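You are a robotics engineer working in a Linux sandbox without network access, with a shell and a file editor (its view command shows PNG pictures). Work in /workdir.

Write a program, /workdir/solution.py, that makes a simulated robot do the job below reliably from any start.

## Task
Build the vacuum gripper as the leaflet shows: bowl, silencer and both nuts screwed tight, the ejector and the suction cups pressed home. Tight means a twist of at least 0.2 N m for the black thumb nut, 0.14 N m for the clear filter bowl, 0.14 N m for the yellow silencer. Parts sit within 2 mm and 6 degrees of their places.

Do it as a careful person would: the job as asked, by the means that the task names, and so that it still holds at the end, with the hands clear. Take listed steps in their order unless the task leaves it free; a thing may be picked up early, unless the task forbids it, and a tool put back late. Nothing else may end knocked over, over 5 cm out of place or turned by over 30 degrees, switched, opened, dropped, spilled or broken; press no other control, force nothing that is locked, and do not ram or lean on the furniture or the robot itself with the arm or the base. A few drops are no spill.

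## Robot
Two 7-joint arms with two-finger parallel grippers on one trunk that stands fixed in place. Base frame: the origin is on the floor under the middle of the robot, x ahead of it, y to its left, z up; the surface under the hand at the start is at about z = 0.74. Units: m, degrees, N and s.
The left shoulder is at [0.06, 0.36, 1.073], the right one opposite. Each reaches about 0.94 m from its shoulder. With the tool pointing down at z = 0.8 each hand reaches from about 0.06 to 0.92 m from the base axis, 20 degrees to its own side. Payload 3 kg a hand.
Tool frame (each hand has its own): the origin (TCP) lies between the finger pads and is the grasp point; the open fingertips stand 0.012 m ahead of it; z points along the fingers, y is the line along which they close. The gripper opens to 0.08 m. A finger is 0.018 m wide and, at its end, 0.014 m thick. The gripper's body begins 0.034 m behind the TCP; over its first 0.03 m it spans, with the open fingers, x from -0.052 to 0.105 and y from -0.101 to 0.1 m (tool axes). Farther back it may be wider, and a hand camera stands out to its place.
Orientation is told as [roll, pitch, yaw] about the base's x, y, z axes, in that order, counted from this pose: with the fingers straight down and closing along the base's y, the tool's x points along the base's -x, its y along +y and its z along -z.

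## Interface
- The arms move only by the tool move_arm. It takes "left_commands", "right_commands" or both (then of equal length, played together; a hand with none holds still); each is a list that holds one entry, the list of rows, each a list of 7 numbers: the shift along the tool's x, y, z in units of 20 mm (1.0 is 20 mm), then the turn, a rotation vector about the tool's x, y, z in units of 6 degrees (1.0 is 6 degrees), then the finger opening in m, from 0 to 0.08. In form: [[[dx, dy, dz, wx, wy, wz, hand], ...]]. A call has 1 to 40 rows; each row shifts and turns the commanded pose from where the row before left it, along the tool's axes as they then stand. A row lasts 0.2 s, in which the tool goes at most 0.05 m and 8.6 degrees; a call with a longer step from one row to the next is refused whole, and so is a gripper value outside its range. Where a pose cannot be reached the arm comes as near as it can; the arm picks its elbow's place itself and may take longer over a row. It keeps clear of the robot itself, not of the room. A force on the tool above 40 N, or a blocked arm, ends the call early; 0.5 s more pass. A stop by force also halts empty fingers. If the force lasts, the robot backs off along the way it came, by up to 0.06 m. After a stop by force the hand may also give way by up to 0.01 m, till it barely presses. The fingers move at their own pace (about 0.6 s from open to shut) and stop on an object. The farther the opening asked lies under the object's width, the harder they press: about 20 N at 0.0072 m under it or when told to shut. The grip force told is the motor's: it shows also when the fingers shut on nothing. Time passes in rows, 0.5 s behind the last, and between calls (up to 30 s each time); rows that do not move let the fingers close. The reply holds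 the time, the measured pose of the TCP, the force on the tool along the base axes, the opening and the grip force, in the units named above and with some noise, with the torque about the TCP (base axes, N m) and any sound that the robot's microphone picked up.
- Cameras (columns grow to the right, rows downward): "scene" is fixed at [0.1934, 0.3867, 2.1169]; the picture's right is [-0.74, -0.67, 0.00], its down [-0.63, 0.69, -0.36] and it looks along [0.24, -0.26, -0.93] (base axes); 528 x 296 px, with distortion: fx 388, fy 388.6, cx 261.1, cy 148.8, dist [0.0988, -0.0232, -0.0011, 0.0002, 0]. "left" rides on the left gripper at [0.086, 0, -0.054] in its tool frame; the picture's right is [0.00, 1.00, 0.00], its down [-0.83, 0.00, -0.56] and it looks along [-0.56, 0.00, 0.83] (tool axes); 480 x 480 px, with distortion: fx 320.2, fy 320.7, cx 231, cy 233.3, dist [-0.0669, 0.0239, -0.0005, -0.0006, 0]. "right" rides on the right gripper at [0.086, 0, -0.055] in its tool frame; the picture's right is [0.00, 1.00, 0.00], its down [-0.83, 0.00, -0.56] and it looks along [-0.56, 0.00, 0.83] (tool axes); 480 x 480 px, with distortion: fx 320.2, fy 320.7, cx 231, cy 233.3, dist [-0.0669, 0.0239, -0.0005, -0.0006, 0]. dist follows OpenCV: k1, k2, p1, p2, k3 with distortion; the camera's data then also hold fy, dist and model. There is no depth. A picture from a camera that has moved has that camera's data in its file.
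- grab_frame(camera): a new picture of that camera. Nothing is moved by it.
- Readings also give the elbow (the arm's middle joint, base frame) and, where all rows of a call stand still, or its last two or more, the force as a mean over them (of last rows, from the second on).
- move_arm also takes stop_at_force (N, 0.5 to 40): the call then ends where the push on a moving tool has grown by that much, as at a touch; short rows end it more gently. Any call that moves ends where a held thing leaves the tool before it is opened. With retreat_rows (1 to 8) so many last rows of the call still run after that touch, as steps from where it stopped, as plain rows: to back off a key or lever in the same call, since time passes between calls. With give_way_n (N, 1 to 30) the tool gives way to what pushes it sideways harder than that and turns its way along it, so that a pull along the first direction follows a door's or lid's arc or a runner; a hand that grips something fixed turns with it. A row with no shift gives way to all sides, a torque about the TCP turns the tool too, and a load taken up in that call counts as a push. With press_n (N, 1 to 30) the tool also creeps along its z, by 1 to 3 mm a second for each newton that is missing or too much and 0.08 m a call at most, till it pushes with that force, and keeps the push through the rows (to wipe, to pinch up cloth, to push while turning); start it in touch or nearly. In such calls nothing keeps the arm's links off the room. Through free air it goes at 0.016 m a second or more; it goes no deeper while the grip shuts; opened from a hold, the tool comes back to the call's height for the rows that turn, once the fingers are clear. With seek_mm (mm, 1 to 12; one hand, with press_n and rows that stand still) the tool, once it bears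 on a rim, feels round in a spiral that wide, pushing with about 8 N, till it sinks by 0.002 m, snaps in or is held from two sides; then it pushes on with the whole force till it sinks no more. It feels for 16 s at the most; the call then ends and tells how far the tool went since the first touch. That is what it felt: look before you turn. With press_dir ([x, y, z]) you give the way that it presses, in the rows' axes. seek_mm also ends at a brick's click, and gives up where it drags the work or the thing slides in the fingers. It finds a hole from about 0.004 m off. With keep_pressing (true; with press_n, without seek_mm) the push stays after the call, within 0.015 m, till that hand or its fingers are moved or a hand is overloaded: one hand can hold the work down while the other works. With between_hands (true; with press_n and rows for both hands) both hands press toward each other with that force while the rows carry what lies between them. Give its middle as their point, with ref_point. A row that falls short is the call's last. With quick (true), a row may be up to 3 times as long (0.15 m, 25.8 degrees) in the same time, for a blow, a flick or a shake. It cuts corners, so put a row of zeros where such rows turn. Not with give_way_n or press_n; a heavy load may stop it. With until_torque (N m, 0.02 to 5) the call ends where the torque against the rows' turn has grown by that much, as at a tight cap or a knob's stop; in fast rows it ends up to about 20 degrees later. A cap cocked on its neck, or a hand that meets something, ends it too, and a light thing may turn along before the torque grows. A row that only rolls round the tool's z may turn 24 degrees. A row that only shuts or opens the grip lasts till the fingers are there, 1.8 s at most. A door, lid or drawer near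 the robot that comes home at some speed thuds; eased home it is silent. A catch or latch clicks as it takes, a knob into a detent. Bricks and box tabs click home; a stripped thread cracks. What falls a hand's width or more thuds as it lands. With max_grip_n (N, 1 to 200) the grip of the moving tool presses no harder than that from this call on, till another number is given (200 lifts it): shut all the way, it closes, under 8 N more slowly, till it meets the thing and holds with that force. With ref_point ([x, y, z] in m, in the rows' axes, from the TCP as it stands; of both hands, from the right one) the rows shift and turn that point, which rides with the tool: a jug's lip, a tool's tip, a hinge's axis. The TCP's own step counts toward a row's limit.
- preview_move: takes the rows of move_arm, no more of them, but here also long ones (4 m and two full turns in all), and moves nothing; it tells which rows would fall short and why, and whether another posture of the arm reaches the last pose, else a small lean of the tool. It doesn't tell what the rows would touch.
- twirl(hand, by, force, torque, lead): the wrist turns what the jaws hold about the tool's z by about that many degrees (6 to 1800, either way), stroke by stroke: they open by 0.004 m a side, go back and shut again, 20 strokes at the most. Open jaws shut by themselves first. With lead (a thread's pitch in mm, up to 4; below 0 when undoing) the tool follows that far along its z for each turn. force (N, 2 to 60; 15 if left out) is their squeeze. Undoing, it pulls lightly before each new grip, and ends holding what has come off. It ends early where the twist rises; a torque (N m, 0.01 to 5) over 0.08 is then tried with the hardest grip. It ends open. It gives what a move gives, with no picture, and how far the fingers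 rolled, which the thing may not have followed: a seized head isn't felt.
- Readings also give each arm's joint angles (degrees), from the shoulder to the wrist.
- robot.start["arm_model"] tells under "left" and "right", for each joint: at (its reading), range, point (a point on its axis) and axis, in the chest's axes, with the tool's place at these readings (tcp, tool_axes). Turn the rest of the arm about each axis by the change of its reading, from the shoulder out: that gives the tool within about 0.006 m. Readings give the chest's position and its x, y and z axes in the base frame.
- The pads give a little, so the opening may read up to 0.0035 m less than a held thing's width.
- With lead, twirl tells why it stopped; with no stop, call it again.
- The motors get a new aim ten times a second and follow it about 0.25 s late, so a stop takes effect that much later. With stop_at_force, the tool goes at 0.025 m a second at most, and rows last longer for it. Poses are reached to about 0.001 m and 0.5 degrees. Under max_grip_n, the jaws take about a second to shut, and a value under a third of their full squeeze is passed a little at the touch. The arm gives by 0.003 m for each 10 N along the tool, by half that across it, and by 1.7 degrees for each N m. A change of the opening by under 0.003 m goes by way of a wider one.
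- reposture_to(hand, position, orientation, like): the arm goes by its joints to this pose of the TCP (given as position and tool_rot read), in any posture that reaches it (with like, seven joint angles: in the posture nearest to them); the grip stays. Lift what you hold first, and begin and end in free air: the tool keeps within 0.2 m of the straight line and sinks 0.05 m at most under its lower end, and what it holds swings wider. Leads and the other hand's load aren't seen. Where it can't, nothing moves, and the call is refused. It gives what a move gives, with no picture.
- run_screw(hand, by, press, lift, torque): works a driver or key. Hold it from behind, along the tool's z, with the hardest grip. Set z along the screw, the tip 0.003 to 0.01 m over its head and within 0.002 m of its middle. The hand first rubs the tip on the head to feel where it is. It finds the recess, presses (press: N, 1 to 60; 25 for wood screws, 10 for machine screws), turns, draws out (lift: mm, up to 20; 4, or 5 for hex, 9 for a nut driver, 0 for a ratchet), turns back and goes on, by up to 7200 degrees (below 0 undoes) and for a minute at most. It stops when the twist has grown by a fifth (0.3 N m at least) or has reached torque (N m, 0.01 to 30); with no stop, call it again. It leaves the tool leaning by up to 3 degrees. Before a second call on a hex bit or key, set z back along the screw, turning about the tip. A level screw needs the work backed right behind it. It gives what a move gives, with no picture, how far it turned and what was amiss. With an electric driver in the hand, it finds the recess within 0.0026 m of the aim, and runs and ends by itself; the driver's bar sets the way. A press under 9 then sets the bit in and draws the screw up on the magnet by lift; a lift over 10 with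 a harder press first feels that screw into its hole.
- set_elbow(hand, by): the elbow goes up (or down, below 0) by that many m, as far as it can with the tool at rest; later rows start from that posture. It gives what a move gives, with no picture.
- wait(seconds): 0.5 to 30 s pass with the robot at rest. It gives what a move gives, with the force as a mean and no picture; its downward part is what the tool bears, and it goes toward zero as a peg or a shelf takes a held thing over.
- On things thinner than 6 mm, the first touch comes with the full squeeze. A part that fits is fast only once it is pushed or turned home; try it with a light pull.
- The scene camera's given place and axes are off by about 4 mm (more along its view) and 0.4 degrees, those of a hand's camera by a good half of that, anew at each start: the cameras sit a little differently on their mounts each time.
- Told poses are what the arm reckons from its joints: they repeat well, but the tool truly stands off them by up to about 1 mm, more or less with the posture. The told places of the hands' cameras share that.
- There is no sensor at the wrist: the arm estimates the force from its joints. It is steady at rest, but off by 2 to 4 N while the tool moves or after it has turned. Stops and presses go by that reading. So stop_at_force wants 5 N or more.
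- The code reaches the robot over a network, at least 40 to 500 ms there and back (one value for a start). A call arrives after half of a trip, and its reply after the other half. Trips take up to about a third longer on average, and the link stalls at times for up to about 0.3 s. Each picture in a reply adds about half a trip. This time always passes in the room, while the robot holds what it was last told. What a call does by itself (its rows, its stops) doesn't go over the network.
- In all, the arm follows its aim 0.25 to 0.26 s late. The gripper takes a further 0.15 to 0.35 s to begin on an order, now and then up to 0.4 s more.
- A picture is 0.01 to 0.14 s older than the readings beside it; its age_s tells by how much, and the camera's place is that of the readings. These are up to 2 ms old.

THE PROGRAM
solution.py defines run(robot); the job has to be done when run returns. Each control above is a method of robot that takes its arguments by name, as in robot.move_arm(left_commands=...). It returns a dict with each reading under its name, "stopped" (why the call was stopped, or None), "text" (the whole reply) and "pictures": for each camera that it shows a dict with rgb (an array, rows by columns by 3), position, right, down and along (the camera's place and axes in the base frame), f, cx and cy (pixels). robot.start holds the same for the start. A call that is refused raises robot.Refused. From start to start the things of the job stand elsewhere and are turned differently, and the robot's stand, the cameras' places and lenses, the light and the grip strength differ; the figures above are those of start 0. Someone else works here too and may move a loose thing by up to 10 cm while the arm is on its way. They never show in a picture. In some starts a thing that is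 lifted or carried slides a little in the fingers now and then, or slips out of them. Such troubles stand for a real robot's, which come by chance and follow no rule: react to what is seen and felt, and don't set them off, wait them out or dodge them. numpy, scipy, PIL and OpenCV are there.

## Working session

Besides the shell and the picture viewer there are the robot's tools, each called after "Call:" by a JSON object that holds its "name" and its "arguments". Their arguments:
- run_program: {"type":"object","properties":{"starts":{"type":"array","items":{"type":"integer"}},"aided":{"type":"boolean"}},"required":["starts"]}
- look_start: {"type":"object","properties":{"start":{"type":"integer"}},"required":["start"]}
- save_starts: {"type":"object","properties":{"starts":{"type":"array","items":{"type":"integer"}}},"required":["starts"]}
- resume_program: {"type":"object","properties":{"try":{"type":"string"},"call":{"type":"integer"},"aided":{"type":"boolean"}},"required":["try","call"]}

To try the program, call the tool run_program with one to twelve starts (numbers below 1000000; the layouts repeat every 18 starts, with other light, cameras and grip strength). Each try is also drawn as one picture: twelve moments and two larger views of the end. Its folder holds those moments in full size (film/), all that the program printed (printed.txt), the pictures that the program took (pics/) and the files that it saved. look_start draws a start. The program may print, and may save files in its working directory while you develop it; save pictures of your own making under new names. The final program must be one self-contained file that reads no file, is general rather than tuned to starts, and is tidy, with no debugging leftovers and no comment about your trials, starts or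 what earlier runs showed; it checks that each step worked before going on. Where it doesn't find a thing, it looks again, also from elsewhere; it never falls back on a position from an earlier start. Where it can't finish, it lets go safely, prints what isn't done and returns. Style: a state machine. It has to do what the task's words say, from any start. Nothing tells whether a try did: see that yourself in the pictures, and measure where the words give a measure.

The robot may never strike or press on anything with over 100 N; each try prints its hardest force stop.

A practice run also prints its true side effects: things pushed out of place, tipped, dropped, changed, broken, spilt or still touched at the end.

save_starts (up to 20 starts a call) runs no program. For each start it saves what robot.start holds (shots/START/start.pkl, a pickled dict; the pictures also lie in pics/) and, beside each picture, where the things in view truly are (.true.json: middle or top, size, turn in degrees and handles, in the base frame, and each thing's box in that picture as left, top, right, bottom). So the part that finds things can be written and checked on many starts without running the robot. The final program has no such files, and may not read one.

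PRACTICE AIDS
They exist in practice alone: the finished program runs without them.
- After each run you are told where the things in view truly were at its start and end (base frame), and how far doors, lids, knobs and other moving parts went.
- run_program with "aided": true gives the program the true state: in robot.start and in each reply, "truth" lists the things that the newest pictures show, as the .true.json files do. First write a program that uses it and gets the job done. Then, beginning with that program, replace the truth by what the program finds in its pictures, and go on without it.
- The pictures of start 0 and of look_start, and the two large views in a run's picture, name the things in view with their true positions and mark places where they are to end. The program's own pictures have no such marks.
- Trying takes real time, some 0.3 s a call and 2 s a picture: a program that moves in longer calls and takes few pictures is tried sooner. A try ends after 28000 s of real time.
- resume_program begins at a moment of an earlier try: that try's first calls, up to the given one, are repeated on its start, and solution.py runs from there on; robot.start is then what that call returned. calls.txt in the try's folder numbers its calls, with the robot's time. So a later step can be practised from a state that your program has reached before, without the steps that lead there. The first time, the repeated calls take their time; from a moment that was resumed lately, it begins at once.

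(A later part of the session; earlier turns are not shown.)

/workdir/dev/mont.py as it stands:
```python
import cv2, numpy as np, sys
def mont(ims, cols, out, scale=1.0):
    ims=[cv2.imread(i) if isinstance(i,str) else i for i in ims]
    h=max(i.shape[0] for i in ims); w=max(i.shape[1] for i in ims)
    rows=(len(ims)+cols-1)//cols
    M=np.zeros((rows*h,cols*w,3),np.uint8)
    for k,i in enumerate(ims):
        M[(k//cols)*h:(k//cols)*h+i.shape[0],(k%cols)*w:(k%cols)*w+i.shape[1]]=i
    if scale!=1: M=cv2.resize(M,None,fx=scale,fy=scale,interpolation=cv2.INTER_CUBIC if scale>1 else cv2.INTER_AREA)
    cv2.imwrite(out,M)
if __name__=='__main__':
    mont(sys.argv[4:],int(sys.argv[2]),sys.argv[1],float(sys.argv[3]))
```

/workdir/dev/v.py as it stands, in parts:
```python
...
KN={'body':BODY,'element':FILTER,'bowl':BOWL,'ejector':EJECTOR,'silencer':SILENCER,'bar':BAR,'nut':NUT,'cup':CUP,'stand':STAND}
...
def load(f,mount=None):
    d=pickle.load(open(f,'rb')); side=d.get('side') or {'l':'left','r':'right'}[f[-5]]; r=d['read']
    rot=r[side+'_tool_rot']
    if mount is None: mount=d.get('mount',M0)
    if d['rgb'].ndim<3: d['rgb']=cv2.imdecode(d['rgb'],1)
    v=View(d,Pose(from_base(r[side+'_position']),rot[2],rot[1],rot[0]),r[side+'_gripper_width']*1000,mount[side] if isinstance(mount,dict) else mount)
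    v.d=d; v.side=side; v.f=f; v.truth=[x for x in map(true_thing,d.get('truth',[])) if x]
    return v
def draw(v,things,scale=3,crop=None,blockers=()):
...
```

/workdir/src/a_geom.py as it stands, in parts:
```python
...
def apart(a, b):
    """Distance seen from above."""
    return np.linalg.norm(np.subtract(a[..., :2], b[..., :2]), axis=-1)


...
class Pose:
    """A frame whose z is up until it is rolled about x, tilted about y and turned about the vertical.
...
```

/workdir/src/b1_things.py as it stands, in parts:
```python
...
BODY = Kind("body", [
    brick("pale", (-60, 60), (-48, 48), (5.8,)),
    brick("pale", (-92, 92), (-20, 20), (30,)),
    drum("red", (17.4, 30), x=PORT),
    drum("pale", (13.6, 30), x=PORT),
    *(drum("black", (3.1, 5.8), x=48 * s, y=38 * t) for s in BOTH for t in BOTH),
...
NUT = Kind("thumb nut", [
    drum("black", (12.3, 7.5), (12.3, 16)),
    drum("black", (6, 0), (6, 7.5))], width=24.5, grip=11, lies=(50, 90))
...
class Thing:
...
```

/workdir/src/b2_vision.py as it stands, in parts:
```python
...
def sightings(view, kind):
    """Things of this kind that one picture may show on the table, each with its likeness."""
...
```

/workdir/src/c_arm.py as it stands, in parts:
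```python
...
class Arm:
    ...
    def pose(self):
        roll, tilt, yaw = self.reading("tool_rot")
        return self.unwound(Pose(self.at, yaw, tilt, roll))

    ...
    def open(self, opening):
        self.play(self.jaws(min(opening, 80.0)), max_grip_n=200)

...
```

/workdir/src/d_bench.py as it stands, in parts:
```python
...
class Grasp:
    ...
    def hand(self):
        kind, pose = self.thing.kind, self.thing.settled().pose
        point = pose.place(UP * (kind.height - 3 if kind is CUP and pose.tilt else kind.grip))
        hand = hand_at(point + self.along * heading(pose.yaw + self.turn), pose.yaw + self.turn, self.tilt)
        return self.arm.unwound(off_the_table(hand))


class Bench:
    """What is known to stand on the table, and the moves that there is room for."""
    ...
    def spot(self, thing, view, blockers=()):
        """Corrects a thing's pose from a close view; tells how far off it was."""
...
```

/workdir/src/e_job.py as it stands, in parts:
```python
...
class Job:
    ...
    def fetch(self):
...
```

```bash
cd /workdir; awk '$1>=128 && $1<=134' runs/023_start68/calls.log | cut -c1-170; grep -B4 -E "^ +514 " runs/023_start67/printed.txt | cut -c1-150; python - <<'E'
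exec(open('dev/v.py').read())
ims=[]
for f in sorted(glob.glob('runs/023_start67/v05[01]*fetch.pkl')):
    v=load(f); B=Bench(()); B.work=Thing(BODY,Pose(*v.d['work'])); B.loose=[Thing(next(k for k in KN.values() if k.name==n),Pose(*p)) for n,p in v.d['loose']]
    th=min(B.loose,key=lambda t:apart(t.middle,v.hand.at)); print(f,th.pose.tilt,v.hand.tilt,[(round(s,2),t.pose.tilt) for s,t in sightings(v,NUT) if apart(t.middle,th.middle)<30]); B.spot(th,v); ims.append(draw(v,[th],3,300))
mont(ims,4,'view/a.png')
E
```

```text
128 243.1 check move l n1  at[404.4  -6.2  79.3] rot[0.2, 0.0, -89.9] F[0.4, 0.4, -0.3] Tz-0.22 w6.4 g0 j[ 24  20  20 136 -17  25 -30]   | part-tcp[  0.6   0.2 -43.3] foo
129 244.6 fetch move l n4  at[404.1  -6.2 189.7] rot[0.1, 0.0, -89.9] F[0.1, 0.5, -0.6] Tz-0.19 w6.4 g0 j[ 19   5  27 136  -3  39 -40]   | part-tcp[ 354.9  -24.8 -171.7] 
130 246.8 fetch repo l n0 {'hand': 'left', 'position': [0.37, 0.440024, 1.07], 'orientation': [0, 0, 0], 'like': [np.float64(-14.459390793953494), -45, 0, 155, 0, 70, np.
131 251.8 fetch move r n22  at[758.3 -30.8  84.1] rot[0.0, 0.1, 59.8] F[-0.3, 0.4, 0.0] Tz-0.14 w41.9 g0 j[ 17  60  12  62 -13  59 -29]   | part-tcp[  0.7  -0.2 -66.1] fo
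133 253.2 fetch move r n2  at[757.9 -30.5  58.8] rot[0.0, 0.1, 59.8] F[0.4, -0.2, 0.8] Tz-0.05 w41.9 g0 j[ 17  62  12  60 -13  57 -29]   | part-tcp[  1.1  -0.5 -40.8] foo
134 255.0 fetch move r n6 {'stop_at_force': 8} at[758.2 -30.3  36.1] rot[0.0, 0.1, 59.8] F[0.8, 0.7, 1.4] Tz-0.06 w41.9 g0 j[ 18  65  12  59 -13  56 -29]   | part-tcp[  0
        spot nut L0.87 z4.0 err [3.2 0.9 1.2] 0
        spot nut L0.75 z13.9 err [-8.1 -3.   5.9] 0
        spot nut L0.69 z12.9 err [-7.4 -3.4  4.9] 0
 502 1148.3 fetch      nut      l foot 46.9 w23.6 cpu0.7 | part-tcp[  7.6   3.3 -10. ] foot 0 yaw 131 tilt 0 body[536.  81.] -90
 514 1160.4 stand_up   nut      l foot 46.9 w40.8 cpu1.0 | part-tcp[  7.6  -3.2 -49.5] foot 0 yaw 95 tilt 0 body[536.  81.] -90
runs/023_start67/v0506_fetch.pkl 0.0 -0.1 [(np.float64(0.82), np.float64(0.0)), (np.float64(0.85), np.float64(50.0)), (np.float64(0.75), np.float64(90.0))]
runs/023_start67/v0508_fetch.pkl 50.0 -24.1 [(np.float64(0.57), np.float64(0.0)), (np.float64(0.75), np.float64(50.0)), (np.float64(0.68), np.float64(90.0))]
runs/023_start67/v0510_fetch.pkl 90.0 -24.1 [(np.float64(0.61), np.float64(0.0)), (np.float64(0.74), np.float64(50.0)), (np.float64(0.71), np.float64(90.0))]
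```

View /workdir/view/a.png

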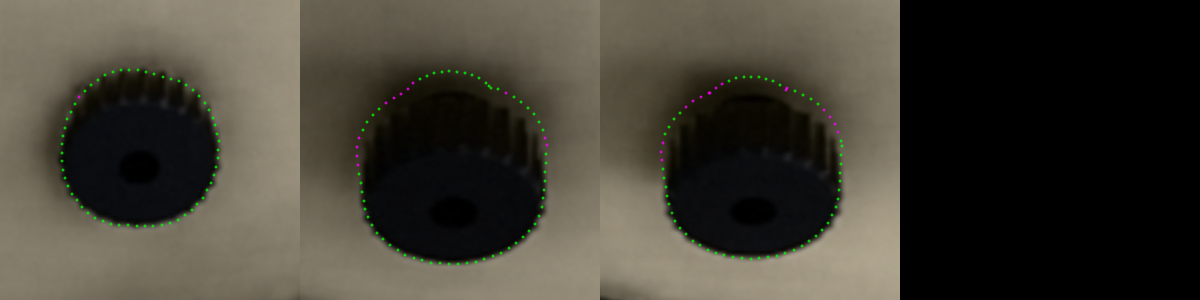

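```bash
cd /workdir; ls; wc -l src/*; cat dev/build.sh; cat dev/wrap.py; cat dev/ed.py
```

```text
__pycache__
dev
pics
runs
shots
solution.py
src
start0
view
   98 src/a_geom.py
  171 src/b1_things.py
  325 src/b2_vision.py
  173 src/c_arm.py
  215 src/d_bench.py
  391 src/e_job.py
 1373 total
# usage: build.sh "extra python"   (no argument: the final program)
cd /workdir; cat src/a_geom.py src/b1_things.py src/b2_vision.py src/c_arm.py src/d_bench.py src/e_job.py > solution.py
if [ -n "$1" ]; then cat dev/wrap.py >> solution.py; echo "$1" >> solution.py; fi
python -m py_compile solution.py; wc -l solution.py


# ======== development wrapper
import pickle, time, traceback
np.set_printoptions(suppress=True, precision=1, linewidth=250)
_N = {'body':'body','filter element':'element','filter bowl':'bowl','ejector':'ejector','silencer':'silencer','cross bar':'bar','thumb nut':'nut','suction cup':'cup'}
class Spy:
    def __init__(s, r): s.r=r; s.start=r.start; s.Refused=r.Refused; s.n=0; s.truth=[]; s.t=0; s.f=open('calls.log','w'); s.job=None; s.state=''; s.pics=0
    def __getattr__(s, name):
        def call(**k):
            try: o=getattr(s.r,name)(**k)
            except s.r.Refused as e:
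                print('   REFUSED',name,e); raise
            s.n+=1; s.truth=o.get('truth',s.truth); s.t=o.get('t',s.t)
            if name=='grab_frame': s.pic=o['pictures'][k['camera']]; return o
            if name=='preview_move': return o
            side=k.get('hand') or ('left' if 'left_commands' in k else 'right')
            opts={a:b for a,b in k.items() if 'commands' not in a}
            extra={a:b for a,b in o.items() if not a.startswith(('left_','right_','chest','stopped')) and a not in('text','t','truth','pictures') and 'allow' not in a and 'so far' not in a and name!='set_elbow'}
            at=from_base(o[side+'_position'])
            line='%d %.1f %s %s %s n%d %s at%s rot%s F%s Tz%s w%.1f g%.0f j%s %s %s %s'%(s.n,s.t,s.state,name[:4],side[0],len(k.get(side+'_commands',[[]])[0]),opts or '',at,o[side+'_tool_rot'],o[side+'_ft_force'],o[side+'_torque'][2],o[side+'_gripper_width']*1000,o[side+'_gripper_force'],np.int32(o[side+'_joint angles']),extra or '',(o['stopped'] or '')[:150],s.rel(at))
            print(line,file=s.f,flush=True)
            if extra and not (list(extra)==['heard'] and extra['heard']=='snap'): print('   NOTE',s.n,s.t,s.state,str(extra)[:300])
            return o
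        return call
    def near(s,name,at): return min((t for t in s.truth if name in t['name']),key=lambda t:np.linalg.norm(from_base(t['centre'])-at),default=None)
    def rel(s,at):
        if not s.job or not s.job.todo: return ''
        t=s.near(_N[s.job.step.kind.name] if s.job.placed else 'body',at); B=s.near('body',at); x=''
        if t: x+='| part-tcp%s foot %.0f yaw %d tilt %d'%(from_base(t['centre'])-at,t['foot_top_z'][0]*1000-740,t['yaw'],t['tilt'])
        if B: x+=' body%s %d'%(from_base(B['centre'])[:2],B['yaw'])
        return x
def _state(name):
    f=getattr(Job,name)
    def g(self,*a):
        SPY.state=name; c=time.process_time(); n=SPY.n
        try: pickle.dump({k:v for k,v in self.__dict__.items()},open('job_%04d_%s.pkl'%(n,name),'wb')) if name in SAVE else 0
        except Exception as e: print('nosave',e)
        try: return f(self,*a)
        finally:
            print('%4d %6.1f %-10s %-8s %s foot %s w%.1f cpu%.1f %s'%(n,SPY.t,name[:10],_N[self.step.kind.name] if self.todo else '',self.arm.side[0],None if self.foot is None else round(self.foot,1),self.arm.width,time.process_time()-c,SPY.rel(self.arm.at) if name!='check' else ''),flush=True)
    g.__name__=name; setattr(Job,name,g)
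Arm.__getstate__=lambda s:{k:({a:b for a,b in v.items() if a!='pictures'} if k=='reply' else v) for k,v in s.__dict__.items() if k!='robot'}
_look=Arm.look
def look(self):
    v=_look(self); j=SPY.job; d=dict(SPY.pic); d['rgb']=cv2.imencode('.png',np.asarray(d['rgb']))[1]
    P=lambda p:None if p is None else (p.at,p.yaw,p.tilt)
    d.update(truth=SPY.truth,side=self.side,mount=self.mount,read={k:x for k,x in self.reply.items() if k not in('pictures','truth','arm_model')},hold=P(j.hold),work=P(j.bench.work and j.bench.work.pose),step=len(STEPS)-len(j.todo),mounted=[STEPS.index(m) for m in j.mounted],loose=[(t.kind.name,P(t.pose)) for t in j.bench.loose])
    pickle.dump(d,open('v%04d_%s.pkl'%(SPY.n,SPY.state),'wb')); return v
Arm.look=look
_spot=Bench.spot
def spot(self,thing,view,blockers=()):
    try: r=_spot(self,thing,view,blockers); return r
    finally:
        t=SPY.near(_N[thing.kind.name],thing.middle)
        print('        spot %s L%.2f z%.1f'%(_N[thing.kind.name],likeness(thing,view,blockers),thing.pose.at[2]),'err',t and (thing.pose.at-from_base(t['centre']))[:2] if not thing.pose.tilt else t and (thing.middle-from_base(t['centre'])),t and t['tilt'])
Bench.spot=spot
_wig=Job.wiggle
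def wiggle(self,r): print('        wiggle',r,'at foot %.1f'%self.foot,SPY.rel(self.arm.at)); return _wig(self,r)
Job.wiggle=wiggle
SAVE=()
def run(robot):
    global SPY, STEPS
    if not SCREW:
        STEPS=tuple(replace(s,seat=s.rest,pitch=0) if s.pitch else s for s in STEPS)
    for n in STATES: _state(n)
    SPY=Spy(robot); job=SPY.job=Job(SPY)
    if DROP:
        fetch=Job.fetch; dropped=set()
        def f(self):
            nxt=fetch(self); arm=self.arm; thing=self.load; B=self.bench
            if self.step in dropped or _N[thing.kind.name] not in DROP or thing.pose.tilt: return nxt
            dropped.add(self.step); SPY.state='drop'; pts=B.obstacles(thing)
            c=[thing.middle+r*heading(a) for r in (40,80) for a in range(0,360,20)]
            goal=max(c,key=lambda p:min(apart(pts,p).min(),B.table.margin(p)[0]-60,50)+10*B.chance.random())
            up=arm.aim.at_height(100); arm.move(up,replace(up.shifted((goal-thing.middle)*(1,1,0)),tilt=20 if thing.kind is not BOWL else 40)); arm.open(thing.kind.width+12); arm.play(arm.still(8))
            raise Setback('DROPPED on purpose')
        f.__name__='fetch'; Job.fetch=f
    if SKIP:
        rec=Job.recover
        def recover(self):
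            r=rec(self)
            if self.setbacks>=4 and self.placed: print('SKIPPED',self.step.kind.name); self.todo.pop(0); self.setbacks=0
            return r
        Job.recover=recover
    try:
        job.run()
        if FINAL:
            job.survey(); print('final',job.bench.work.pose,[(t.kind.name,t.pose.at) for t in job.bench.loose])
    except Exception: traceback.print_exc(file=__import__('sys').stdout)
    print('\n'*2500)
STATES='survey place_body calibrate_cameras fetch stand_up aim insert press release steady run_down tighten check take_again recover finish'.split()
DROP=(); SCREW=True; SKIP=False; FINAL=False
def sub(f,a,b,n=1):
    s=open(f).read(); assert s.count(a)>=1,(f,a); open(f,'w').write(s.replace(a,b) if n==0 else s.replace(a,b,n))
def cut(f,a,b,new):
    s=open(f).read(); i=s.index(a); j=s.index(b,i+1) if b else len(s); open(f,'w').write(s[:i]+new+s[j:])
G='/workdir/src/a_geom.py'; A='/workdir/src/c_arm.py'; J='/workdir/src/e_job.py'; B='/workdir/src/d_bench.py'; T='/workdir/src/b1_things.py'; V='/workdir/src/b2_vision.py'; W='/workdir/dev/wrap.py'
```

```bash
cd /workdir; cat src/a_geom.py src/b1_things.py
```

```text
"""Builds the vacuum gripper of the leaflet with two arms.

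Lengths are in mm and angles in degrees. Places are in the base frame, but with z = 0 on the table.
"""
from collections import Counter
from contextlib import suppress
from dataclasses import dataclass, replace
from functools import cache, cached_property, partial
from itertools import product

import cv2
import numpy as np
from scipy.spatial import ConvexHull
from scipy.spatial.transform import Rotation

TABLE_HEIGHT = 740.0
UP = np.array([0.0, 0.0, 1.0])


# ---------------------------------------------------------------- geometry

def vec(*values):
    return np.array(values, float)


def from_base(position):
    return 1000 * np.asarray(position, float) - TABLE_HEIGHT * UP


def to_base(place):
    return [float(value) for value in (place + TABLE_HEIGHT * UP) / 1000]


def heading(yaw):
    return vec(np.cos(np.radians(yaw)), np.sin(np.radians(yaw)), 0)


def bearing(direction):
    return np.degrees(np.arctan2(direction[1], direction[0]))


def wrap(angle, middle=0.0, period=360.0):
    return (angle - middle + period / 2) % period - period / 2 + middle


def apart(a, b):
    """Distance seen from above."""
    return np.linalg.norm(np.subtract(a[..., :2], b[..., :2]), axis=-1)


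def box_distance(points, low, high):
    return np.linalg.norm(np.maximum(0, np.maximum(np.subtract(low, points), points - high)), axis=-1)


@dataclass(frozen=True, eq=False)
class Pose:
    """A frame whose z is up until it is rolled about x, tilted about y and turned about the vertical.

    A hand's frame sits at the TCP: x away from the camera, y along the jaws, z toward the wrist.
    A thing's frame sits in the middle of its foot, with x along its length.
    """
    at: np.ndarray
    yaw: float = 0.0
    tilt: float = 0.0
    roll: float = 0.0

    @cached_property
    def axes(self):
        return Rotation.from_euler("xyz", (self.roll, self.tilt, self.yaw), degrees=True).as_matrix()

    def place(self, local):
        return self.at + np.asarray(local, float) @ self.axes.T

    def local(self, points):
        return (points - self.at) @ self.axes

    def shifted(self, by):
        return replace(self, at=self.at + by)

    def at_height(self, z):
        return replace(self, at=vec(*self.at[:2], z))

    def turned(self, by):
        return replace(self, yaw=self.yaw + by)

    def toward(self, other, share):
        return Pose(self.at + share * (other.at - self.at), self.yaw + share * (other.yaw - self.yaw),
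                    self.tilt + share * (other.tilt - self.tilt))

    def carrying(self, hold):
        """Pose of a thing that sits at `hold` in this hand."""
        return Pose(self.place(hold.at), self.yaw, self.tilt + hold.tilt)

    def hand_for(self, hold):
        """Pose of the hand that has this thing at `hold`."""
        hand = Pose(self.at, self.yaw, self.tilt - hold.tilt)
        return hand.shifted(-hand.axes @ hold.at)

# ---------------------------------------------------------------- things

class Solid:
    """A convex piece of a thing or a flat mark on it. Without a colour, its outline is not looked for."""

    def __init__(self, colour, corners):
        self.colour, self.corners = colour, np.array(corners, float)
        self.flat = np.ptp(self.corners, axis=0).min() == 0
        if not self.flat:
            self.planes = np.unique(ConvexHull(self.corners).equations.round(6), axis=0)

    def hides(self, eye, points):
        """Whether the lines of sight to these points pass through the piece."""
        outside = self.planes[:, :3] @ eye + self.planes[:, 3] + 0.15
        slope = (points - eye) @ self.planes[:, :3].T + 1e-9
        crossing = -outside / slope
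        return np.where(slope < 0, crossing, 0).max(axis=1) < np.where(slope > 0, crossing, 1).min(axis=1)

    @cached_property
    def surface(self):
        """Points all over it, a few mm apart."""
        points = [self.corners]
        for triangle in () if self.flat else self.corners[ConvexHull(self.corners).simplices]:
            count = int(np.ptp(triangle, axis=0).max() / 7) + 1
            i, j = np.triu_indices(count + 1)
            points.append(np.c_[i, j - i, count - j] @ triangle / count)
        points = np.vstack(points)
        return points[np.unique(points // 4, axis=0, return_index=True)[1]]


def drum(colour, *profile, x=0.0, y=0.0, sides=24):
    """A round piece, from pairs of radius and height."""
    rim = np.array([heading(360 * i / sides) for i in range(sides)])
    return Solid(colour, np.vstack([radius * rim + (x, y, z) for radius, z in profile]))


def brick(colour, xs, ys, zs):
    return Solid(colour, list(product(xs, ys, zs)))


class Kind:
    """The shape of a thing, standing the way up that the leaflet shows."""

    def __init__(self, name, solids, width=0.0, grip=0.0, period=0, lies=(), marked=0):
        self.name, self.solids, self.colour = name, solids, solids[0].colour
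        self.width = width      # between the jaws
        self.grip = grip        # height at which the pads' middle takes it
        self.period = period    # turn after which it looks the same; 0 if it is round
        self.lies = lies        # tilts at which it comes to rest when it topples
        self.marked = marked    # 1 if its upper half has dark marks, -1 if its lower half has
        self.corners = np.vstack([solid.corners for solid in solids])
        self.height = self.corners[:, 2].max()
        self.top = solids[0].corners[:, 2].max()
        self.span = np.ptp(self.corners, axis=0).max()

    def stances(self, length):
        """Yaws and tilts in which it may be found, given the direction in which it looks longest."""
        turns = range(0, 360, 180 if self.height > 3 * self.width else 45)
        return ([(length + turn, 0) for turn in range(0, max(1, self.period), 180)]
                + [(length + turn, tilt) for tilt in self.lies for turn in (turns if tilt < 180 else (0,))])

    def resting(self, middle, yaw=0.0, tilt=0.0):
        """Its pose on the table, with its middle over a given place."""
        yaw = yaw if self.period or tilt % 180 else 0.0
        axes = Pose(middle, yaw, tilt).axes
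        foot = middle - axes[:, 2] * self.height / 2
        return Pose(foot, yaw, tilt).at_height(-(self.corners @ axes[2]).min())


PORT, STUD, FITTING = 24.0, 76.0, 58.0      # from the middle of the body or bar
BLOCK = 30.0                                # height of the body's top face
BOTH = (-1, 1)

BODY = Kind("body", [
    brick("pale", (-60, 60), (-48, 48), (5.8,)),
    brick("pale", (-92, 92), (-20, 20), (30,)),
    drum("red", (17.4, 30), x=PORT),
    drum("pale", (13.6, 30), x=PORT),
    *(drum("black", (3.1, 5.8), x=48 * s, y=38 * t) for s in BOTH for t in BOTH),
    brick(None, (-60, 60), (-48, 48), (0, 5.8)),
    brick(None, (-92, 92), (-20, 20), (6, 30)),
    *(brick(None, (s * x, s * (x + 6)), (-20.5, 20.5), (29, 35)) for s in BOTH for x in (60, 86.5)),
    *(drum(None, (10, 30), (10, 38), x=s * PORT) for s in BOTH),
    *(drum(None, (3, 30), (3, 53), x=s * STUD, sides=6) for s in BOTH)], width=40, grip=18, period=360)
FILTER = Kind("filter element", [drum("pale", (5.2, 0), (5.9, 1), (5.9, 47), (5.2, 48))],
              width=12, grip=40, lies=(90,))
BOWL = Kind("filter bowl", [drum("pale", (13.5, 0), (12.9, 34), (11.3, 36))], width=26, grip=28, lies=(90,))
EJECTOR = Kind("ejector", [drum("red", (5, 0), (5.8, 1), (5.8, 47), (5, 48))],
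               width=12, grip=40, lies=(90,), marked=-1)
SILENCER = Kind("silencer", [drum("yellow", (13.4, 0), (12.9, 44), (11.2, 46))],
                width=26, grip=36, lies=(90,), marked=1)
BAR = Kind("cross bar", [
    brick("red", (-70, 70), (-10, 10), (0, 9.7)),
    *(drum(None, (8, 10), (8, 17), x=s * FITTING, sides=12) for s in BOTH),
    *(drum(None, (4, 17), (4, 27), x=s * FITTING, sides=12) for s in BOTH)], width=20, grip=11, period=180)
NUT = Kind("thumb nut", [
    drum("black", (12.3, 7.5), (12.3, 16)),
    drum("black", (6, 0), (6, 7.5))], width=24.5, grip=11, lies=(50, 90))
CUP = Kind("suction cup", [
    drum("blue", (8, 17), (15.1, 23), (15.1, 23.7)),
    drum("blue", (8, 10), (13.3, 13.4), (8, 17)),
    drum("blue", (7.9, 0), (7.9, 10))], width=28, grip=13, lies=(69, 180))
STAND = Kind("stand", [brick("black", (-48, 48), (-25, 25), (0, 18))], period=180)
WALL = Kind("wall", [brick(None, (200, 1000), (-1, 0), (0, 400))])
LEAFLET = Kind("leaflet", [Solid("pale", [(x, 210 * s, z) for x, z in ((0, 0), (135, 265), (195, 0)) for s in BOTH])])


@dataclass(eq=False)
class Thing:
    kind: Kind
    pose: Pose

    @property
    def middle(self):
        return self.pose.place(UP * self.kind.height / 2)

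    @property
    def surface(self):
        return self.pose.place(np.vstack([solid.surface for solid in self.kind.solids]))

    def hides(self, eye, points):
        eye, points = self.pose.local(eye), self.pose.local(points)
        return np.any([solid.hides(eye, points) for solid in self.kind.solids if not solid.flat], axis=0)

    def settled(self):
        """The same thing, exactly on the table."""
        return Thing(self.kind, self.kind.resting(self.middle, self.pose.yaw, self.pose.tilt))

    def offset(self, other):
        """How far its foot or its top is from that of another thing of its kind."""
        ends = np.outer((0, self.kind.height), UP)
        return np.linalg.norm(self.pose.place(ends) - other.pose.place(ends), axis=1).max()

    def leeway(self, shift, turn):
        """The freedom that it has on the table, in x, y, z, yaw and tilt."""
        return shift, shift, 0.8, turn if self.kind.period else 15 if self.pose.tilt % 180 else 0, 0


@dataclass(frozen=True)
class Step:
    """A step of the leaflet: a part, its place on the body and the heights of its foot on the way in."""
    kind: Kind
    x: float
    y: float
    entry: float        # it first meets the work
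    rest: float         # it has slid on as far as it goes without force
    seat: float         # it is home
    pitch: float = 0.0  # of its thread, if it has one
    swing: float = 0.0  # how far either way the fingers can turn it between its neighbours

    def on(self, work):
        """The part as it sits on the work when it is home."""
        return Thing(self.kind, Pose(work.place((self.x, self.y, self.seat)), work.yaw + 90))


STEPS = (Step(FILTER, -PORT, 0, 38, 12, 12),
         Step(BOWL, -PORT, 0, 60, 35, 30, pitch=1.6, swing=47),
         Step(EJECTOR, PORT, 0, 38, 17, 12),
         Step(SILENCER, PORT, 0, 60, 35, 30, pitch=1.6, swing=47),
         *(Step(BAR, s * STUD, 0, 53, 30, 30) for s in BOTH),
         *(Step(NUT, s * STUD, 0, 53, 46, 40, pitch=1.0, swing=59) for s in BOTH),
         *(Step(CUP, s * STUD, t * FITTING, 57, 48, 47) for s in BOTH for t in BOTH))


def assembly(steps):
    """The body with the parts of these steps on it. Pale parts hardly stand out against it."""
    parts = [step.on(Pose(vec(0, 0, 0))) for step in steps]
    added = [Solid(None if solid.colour == "pale" else solid.colour, part.pose.place(solid.corners))
             for part in parts for solid in part.kind.solids]
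    return Kind(BODY.name, BODY.solids + added, BODY.width, BODY.grip, BODY.period)
```

```bash
cd /workdir; cat src/b2_vision.py
```

```text
# ---------------------------------------------------------------- vision

def blur(image, sigma):
    return cv2.GaussianBlur(image, (0, 0), sigma)


def sample(image, pixels):
    pixels = np.float32(pixels)
    grid = pixels if pixels.ndim == 3 else pixels[None]
    values = cv2.remap(np.float32(image), grid, None, cv2.INTER_CUBIC)
    return values if pixels.ndim == 3 else values[0]


def colour_masks(rgb):
    """Sorts pixels by how they differ from the table around them, whatever the light and the cast."""
    level = np.log(blur(np.float32(rgb), 0.9) + 10)
    red, green, blue = cv2.split(level)
    tone = cv2.merge([red - green, blue - (red + green) / 2, level.max(axis=2)])
    coarse = cv2.resize(tone, None, fx=1 / 6, fy=1 / 6, interpolation=cv2.INTER_AREA)
    dull = (abs(coarse[..., 0]) < 0.3) & (coarse[..., 1] > -0.5) & (coarse[..., 2] > np.median(coarse[..., 2]) - 0.6)
    table = np.median(coarse[dull & (coarse[..., 1] <= np.percentile(coarse[dull, 1], 40))], axis=0)
    for _ in range(3):
        bare = np.float32(dull & (np.linalg.norm((coarse - table)[..., :2], axis=2) < 0.045))
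        table = (blur(coarse * bare[..., None], 5) + 0.01 * table) / (blur(bare, 5)[..., None] + 0.01)
    warm, cool, light = cv2.split(tone - cv2.resize(table, rgb.shape[1::-1]))
    masks = {"red": warm > 0.35, "blue": (cool > 0.45) & (warm < -0.35) & (light > -0.9),
             "yellow": (cool < -0.6) & (warm < 0.3)}
    masks["black"] = (light < -0.7) & ~np.any(list(masks.values()), axis=0)
    masks["pale"] = (cool > 0.06) & (cool < 0.4) & (abs(warm + 0.08) < 0.14) & ~masks["black"]
    masks["table"] = (abs(cool + 0.04) < 0.1) & (abs(warm) < 0.1) & ~masks["black"]
    return masks


def fingers(width):
    half = width / 2
    stations = ((-12, 0, 15), (5, 0, 15), (9, 8, 20), (25, 10, 28), (34, 0, 28))
    pieces = [Solid("pale", [(x, s * (half + y), z) for z, *ys in pair for y in ys for x in (-10.5, 10.5)])
              for s in BOTH for pair in zip(stations, stations[1:])]
    return Kind("fingers", [*pieces, brick("pale", (-24, 19), (-102, 102), (33, 50))])


def pads(width):
    """The outer edges of both finger pads, as the camera sees them."""
    corners = ((-8.75, 9.4, -9.7), (-8.75, 9.0, 5.0), (8.75, 7.75, 5.0))
    return Kind("pads", [Solid("black", [(x, s * (width / 2 + y), z) for x, y, z in corners for s in BOTH])])


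class View:
    """A picture of a hand camera."""

    def __init__(self, picture, hand, width, mount):
        self.hand, self.width = hand, width
        self.told_axes = np.array([picture["right"], picture["down"], picture["along"]], float).T
        self.focal = vec(picture["f"], picture.get("fy", picture["f"]))
        self.centre = vec(picture["cx"], picture["cy"])
        self.distortion = np.array(picture.get("dist", np.zeros(5)), float)
        self.eye, self.axes = self.camera(mount)
        rgb = np.asarray(picture["rgb"], np.uint8)
        self.size = vec(*rgb.shape[1::-1])
        self.masks = colour_masks(rgb)
        self.shades = blur(np.float32(cv2.cvtColor(rgb, cv2.COLOR_RGB2YCrCb)), 1.0) * np.float32((1, 2, 2))
        self.fingers = Thing(fingers(width), hand)

    def camera(self, mount):
        """Place and axes of the camera; `mount` is its place on the hand and its turn off the told axes."""
        return (self.hand.place(mount[:3]),
                self.told_axes @ Rotation.from_rotvec(mount[3:6], degrees=True).as_matrix())

    def project(self, points, mount=None):
        eye, axes = (self.eye, self.axes) if mount is None else self.camera(mount)
        x, y, depth = np.moveaxis((points - eye) @ axes, -1, 0)
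        x, y = x / np.maximum(depth, 5), y / np.maximum(depth, 5)
        k1, k2, p1, p2, k3 = self.distortion
        r = np.minimum(x * x + y * y, 2)
        gain = 1 + r * (k1 + r * (k2 + r * k3)) + 2 * (p1 * y + p2 * x)
        return np.stack([x * gain + p2 * r, y * gain + p1 * r], axis=-1) * self.focal + self.centre

    def onto(self, pixels, z):
        """Where the lines of sight through these pixels reach a height."""
        flat = ((pixels - self.centre) / self.focal).reshape(-1, 1, 2)
        flat = cv2.undistortPoints(flat, np.eye(3), self.distortion)[:, 0]
        rays = np.c_[flat, np.ones(len(flat))] @ self.axes.T
        return self.eye + rays * (z - self.eye[2]) / np.minimum(rays[:, 2:], -0.01)

    def shows(self, points, blockers=()):
        seen = np.all(abs(self.project(points) - self.size / 2) < self.size / 2 - 5, axis=1)
        for thing in blockers:
            if seen.any():
                seen[seen] = ~thing.hides(self.eye, points[seen])
        return seen


class Outline:
    """The visible outline of a thing in a view, and the edges that the picture has across it."""

    def __init__(self, view, thing, reach, blockers=()):
        self.view = view
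        points, tangents, colours = self.trace(view, thing)
        hand = () if thing.kind.name == "pads" else (view.fingers,)
        seen = view.shows(thing.pose.place(points), (thing, *hand, *blockers))
        if not thing.kind.period:       # it has one colour, so no edge shows against itself
            seen &= ~thing.hides(view.eye, 2 * thing.pose.place(points) - view.eye)
        self.points, self.colours = points[seen], colours[seen]
        self.pixels = view.project(thing.pose.place(self.points))
        along = view.project(thing.pose.place(self.points + 0.01 * tangents[seen])) - self.pixels
        self.normals = along[:, ::-1] * (1, -1) / (np.linalg.norm(along, axis=1, keepdims=True) + 1e-9)
        self.offsets = np.arange(-reach, reach + 0.1, 0.5)
        self.edges = self.inside = self.outside = np.zeros((0, len(self.offsets)), bool)
        if seen.any():
            self.read_edges(reach)

    @staticmethod
    def trace(view, thing):
        points, tangents, colours = [], [], []
        for solid in (solid for solid in thing.kind.solids if solid.colour):
            pixels = np.float32(view.project(thing.pose.place(solid.corners)))
            loop = cv2.convexHull(pixels, returnPoints=False)[:, 0]
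            loop = np.append(loop, loop[0])
            run = np.append(0, np.cumsum(np.linalg.norm(np.diff(pixels[loop], axis=0), axis=1).clip(1e-3, 600)))
            steps = np.interp(np.arange(0, run[-1], 2 + run[-1] / 200), run, np.arange(len(loop)))
            first, sides = solid.corners[loop][steps.astype(int)], np.diff(solid.corners[loop], axis=0)
            tangents.append(sides[steps.astype(int)])
            points.append(first + (steps % 1)[:, None] * tangents[-1])
            colours += [solid.colour] * len(steps)
        return np.vstack(points), np.vstack(tangents), np.array(colours)

    def read_edges(self, reach):
        offsets = np.arange(-reach - 3, reach + 3.1, 0.5)
        across = self.pixels[:, None] + offsets[:, None] * self.normals[:, None]
        shades = sample(self.view.shades, across)
        slope = np.linalg.norm(shades[:, 6:-4] - shades[:, 4:-6], axis=2)
        slope, is_peak = slope[:, 1:-1], (slope[:, 1:-1] > slope[:, :-2]) & (slope[:, 1:-1] >= slope[:, 2:])
        own = np.zeros(across.shape[:2], bool)
        for colour in set(self.colours):
            own[self.colours == colour] = sample(self.view.masks[colour], across[self.colours == colour]) > 0.5
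        self.inside, self.outside = own[:, 1:-11], own[:, 12:]
        in_picture = np.all(abs(across[:, 6:-6] - self.view.size / 2) < self.view.size / 2 - 4, axis=2)
        strength = slope ** 2 / (slope ** 2 + 16) * (1 + slope / 40)
        self.edges = is_peak * in_picture * strength * np.where(self.inside, 1, 0.15) * np.where(self.outside, 0.3, 1)

    def across(self, pixels):
        """How far these pixels lie outside the traced ones."""
        return np.sum((pixels - self.pixels) * self.normals, axis=1)

    @property
    def support(self):
        """For each point: does a patch of the thing's colour end here?"""
        return (self.edges * (self.inside & ~self.outside))[:, abs(self.offsets) <= 1.5].max(axis=1) > 0.1


def pull_onto_edges(outlines, moved, spread):
    """The change that lays the outlines on the edges; `moved(change)` tells how far it moves each point."""
    edges, offsets = np.vstack([outline.edges for outline in outlines]), outlines[0].offsets
    slopes = [100 * moved(0.01 * change) for change in np.diag(spread)]
    slopes = np.array([*slopes, np.full(len(edges), 0.1)]).T
    change = np.zeros(slopes.shape[1])
    for width in np.geomspace(offsets[-1] / 1.5, 0.8, 12):
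        pull = edges * np.exp(-0.5 * ((offsets - (slopes @ change)[:, None]) / width) ** 2)
        mass = pull.sum(axis=1) + 1e-9
        weighted = slopes.T * mass / (mass + 0.5)
        change = np.linalg.solve(weighted @ slopes + 4 * np.eye(len(change)), weighted @ (pull @ offsets / mass))
    return change[:-1] * spread


def nudged(pose, change):
    return Pose(pose.at + change[:3], pose.yaw + change[3], pose.tilt + change[4])


def fit(thing, views, spread, blockers=(), reach=12):
    """The thing, moved onto its outline in the views. `spread` is the leeway in x, y, z, yaw and tilt."""
    for reach in (reach, 4):
        outlines, pose = [Outline(view, thing, reach, blockers) for view in views], thing.pose

        def moved(change):
            return np.concatenate([o.across(o.view.project(nudged(pose, change).place(o.points))) for o in outlines])

        thing = Thing(thing.kind, nudged(pose, pull_onto_edges(outlines, moved, spread)))
    return thing


def likeness(thing, view, blockers=()):
    """The share of its outline that the picture bears out, less if little of it is in sight."""
    outline = Outline(view, thing, 2, blockers)
    return outline.support.sum() / (len(outline.points) + 8)


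def calibrate(views, mount, landmark=None):
    """The camera's mount, from the hand's own pads and from a thing that all views show."""
    def shown(view):
        return [Thing(pads(view.width), view.hand)] + [landmark] * (landmark is not None)

    for reach in (8 if landmark else 24, 4):
        traced = [(thing, Outline(view, thing, reach)) for view in views for thing in shown(view)]

        def moved(change):
            poses = [nudged(thing.pose, change[6:] * (thing is landmark)) for thing, _ in traced]
            return np.concatenate([o.across(o.view.project(pose.place(o.points), mount + change[:6]))
                                   for pose, (_, o) in zip(poses, traced)])

        turn = 0.3 if landmark else 0
        change = pull_onto_edges([o for _, o in traced], moved, (8, 8, 8, turn, turn, turn, 3, 3, 1, 2, 0))
        mount = mount + change[:6]
        landmark = landmark and Thing(landmark.kind, nudged(landmark.pose, change[6:]))
        for view in views:
            view.eye, view.axes = view.camera(mount)
    return mount


def patch(pixels):
    """Area and middle of the convex patch around these pixels."""
    moments = cv2.moments(cv2.convexHull(np.float32(pixels)))
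    return moments["m00"], vec(moments["m10"], moments["m01"]) / (moments["m00"] + 1e-9)


def guesses(view, kind, contour):
    """The poses on the table in which a thing would cover about this patch."""
    area, middle = patch(contour)
    ground = view.onto(contour, 15)
    length = bearing(np.linalg.svd(ground - ground.mean(axis=0), full_matrices=False)[2][0])
    for yaw, tilt in kind.stances(length):
        pose = kind.resting(view.onto(middle, kind.height / 2)[0], yaw, tilt)
        own_area, own_middle = patch(view.project(pose.place(kind.corners)))
        if 0.55 * own_area < area < 1.9 * own_area:
            seen, own = view.onto(np.array([middle, own_middle]), Thing(kind, pose).middle[2])
            yield Thing(kind, pose.shifted(seen - own))


def sightings(view, kind):
    """Things of this kind that one picture may show on the table, each with its likeness."""
    mask = cv2.morphologyEx(np.uint8(view.masks[kind.colour]), cv2.MORPH_OPEN, np.ones((3, 3)))
    for contour in cv2.findContours(mask, cv2.RETR_EXTERNAL, cv2.CHAIN_APPROX_NONE)[0]:
        around = cv2.drawContours(np.zeros_like(mask), [contour], 0, 1, 12) > mask
        if len(contour) < 20 or view.masks["table"][around].mean() < 0.25:
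            continue
        fits = [fit(guess, [view], guess.leeway(8, 15), reach=8) for guess in guesses(view, kind, contour[:, 0])]
        scores = {thing: likeness(thing, view) for thing in fits}
        for tilt in {thing.pose.tilt for thing in fits}:
            best = max((thing for thing in fits if thing.pose.tilt == tilt), key=scores.get)
            yield scores[best], best


def find(views, kind, known=()):
    """Things of this kind that the pictures show beside the known things, the surest first."""
    seen = [(score, thing) for view in views for score, thing in sightings(view, kind)
            if score > 0.45 and view.shows(thing.middle[None], known)[0]]
    votes, found = {}, []
    for score, thing in sorted(seen, key=lambda pair: -pair[0]):
        same = next((other for other in votes if thing.offset(other) < 5 + kind.span / 8), thing)
        votes[same] = votes.get(same, 0) + score ** 3 * (0.6 if thing.pose.tilt else 1)
    for thing in sorted(votes, key=votes.get, reverse=True):
        if all(apart(thing.middle, other.middle) > 0.8 * kind.width for other in found):
            found.append(thing)
    return found


def ring_shows(body, view):
    """How much of the ring around the ejector's port is red, or yellow from the silencer."""
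    ring = body.pose.place([(PORT, 0, BLOCK) + 15.5 * heading(angle) for angle in range(0, 360, 20)])
    return sample(view.masks["red"] | view.masks["yellow"], view.project(ring)).mean()


def right_way_round(thing, view):
    """A lying thing, turned end for end if its marks are on the wrong half."""
    kind, pose = thing.kind, thing.pose
    facing = np.array([heading(bearing(pose.local(view.eye)) + turn) for turn in range(-30, 31, 10)])
    skin = kind.width / 2 * facing + np.linspace(0.08, 0.92, 160)[:, None, None] * kind.height * UP
    shades = sample(view.shades[..., 0], view.project(pose.place(skin)))
    lower, upper = abs(np.gradient(shades, axis=0)).reshape(2, -1).sum(axis=1)
    if kind.marked * (upper - lower) >= 0:
        return thing
    return Thing(kind, kind.resting(thing.middle, pose.yaw + 180, pose.tilt))


class Table:
    """Where the pictures show bare table, and where the leaflet and the wall stand."""
    CELL = 5.0
    CORNER = vec(100, -800, 0)

    def __init__(self, views):
        cells = self.CORNER + self.CELL * np.moveaxis(np.mgrid[:240, :340, :1], 0, -1).reshape(-1, 3)
        seen, bare = np.zeros((2, len(cells)))
        for view in views:
            shown = view.shows(cells, [view.fingers])
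            column, row = view.project(cells[shown]).round().astype(int).T
            seen[shown] += 1
            bare[shown] += view.masks["table"][row, column]
        seen, bare = seen.reshape(240, 340), bare.reshape(240, 340)
        bare = cv2.morphologyEx(np.uint8(bare > 0.2 * seen), cv2.MORPH_OPEN, np.ones((3, 3)))
        _, labels, sizes, _ = cv2.connectedComponentsWithStats(bare)
        bare = np.uint8(labels == 1 + sizes[1:, cv2.CC_STAT_AREA].argmax())
        self.bareness = np.float32(np.where(bare, 1, -np.sign(seen)))
        self.leaflet = Thing(LEAFLET, self.footprint(self.outside_leaflet, range(-30, 31)))
        right_edge = self.CORNER[1] + self.CELL * np.flatnonzero(bare.sum(axis=0) > 10)[0]
        self.wall = Thing(WALL, Pose(vec(0, right_edge, 0)))
        top = cv2.morphologyEx(bare, cv2.MORPH_CLOSE, np.ones((35, 35)), borderValue=0)
        self.margins = self.CELL * cv2.distanceTransform(top, cv2.DIST_L2, 5)

    @staticmethod
    def outside_leaflet(x, y):
        outside = np.maximum(-x, abs(y) - 210)
        return outside * (abs(outside) < 35) * (x < 90)

    @staticmethod
    def outside_body(x, y):
        outside = np.minimum(np.maximum(abs(x) - 60, abs(y) - 48), np.maximum(abs(x) - 92, abs(y) - 20))
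        return outside * (outside < 22)

    def footprint(self, outside, yaws):
        """The pose in which a shape best fits a covered patch; `outside` gives the distance from its edge."""
        around = self.CELL * np.moveaxis(np.mgrid[-55:56, -55:56, :1], 0, -1)[:, :, 0]
        best = []
        for yaw in yaws:
            x, y, _ = np.moveaxis(Pose(vec(0, 0, 0), yaw).local(around), -1, 0)
            match = cv2.filter2D(self.bareness, -1, (outside(x, y) / self.CELL).clip(-1, 1))
            cell = np.unravel_index(match.argmax(), match.shape)
            best.append((match.max(), yaw, self.CORNER + self.CELL * vec(*cell, 0)))
        _, yaw, at = max(best)
        return Pose(at, yaw)

    def margin(self, points):
        """How far these places are from the table's edge or the leaflet."""
        cells = ((np.atleast_2d(points) - self.CORNER) / self.CELL)[:, 1::-1]
        return sample(self.margins, cells)
```

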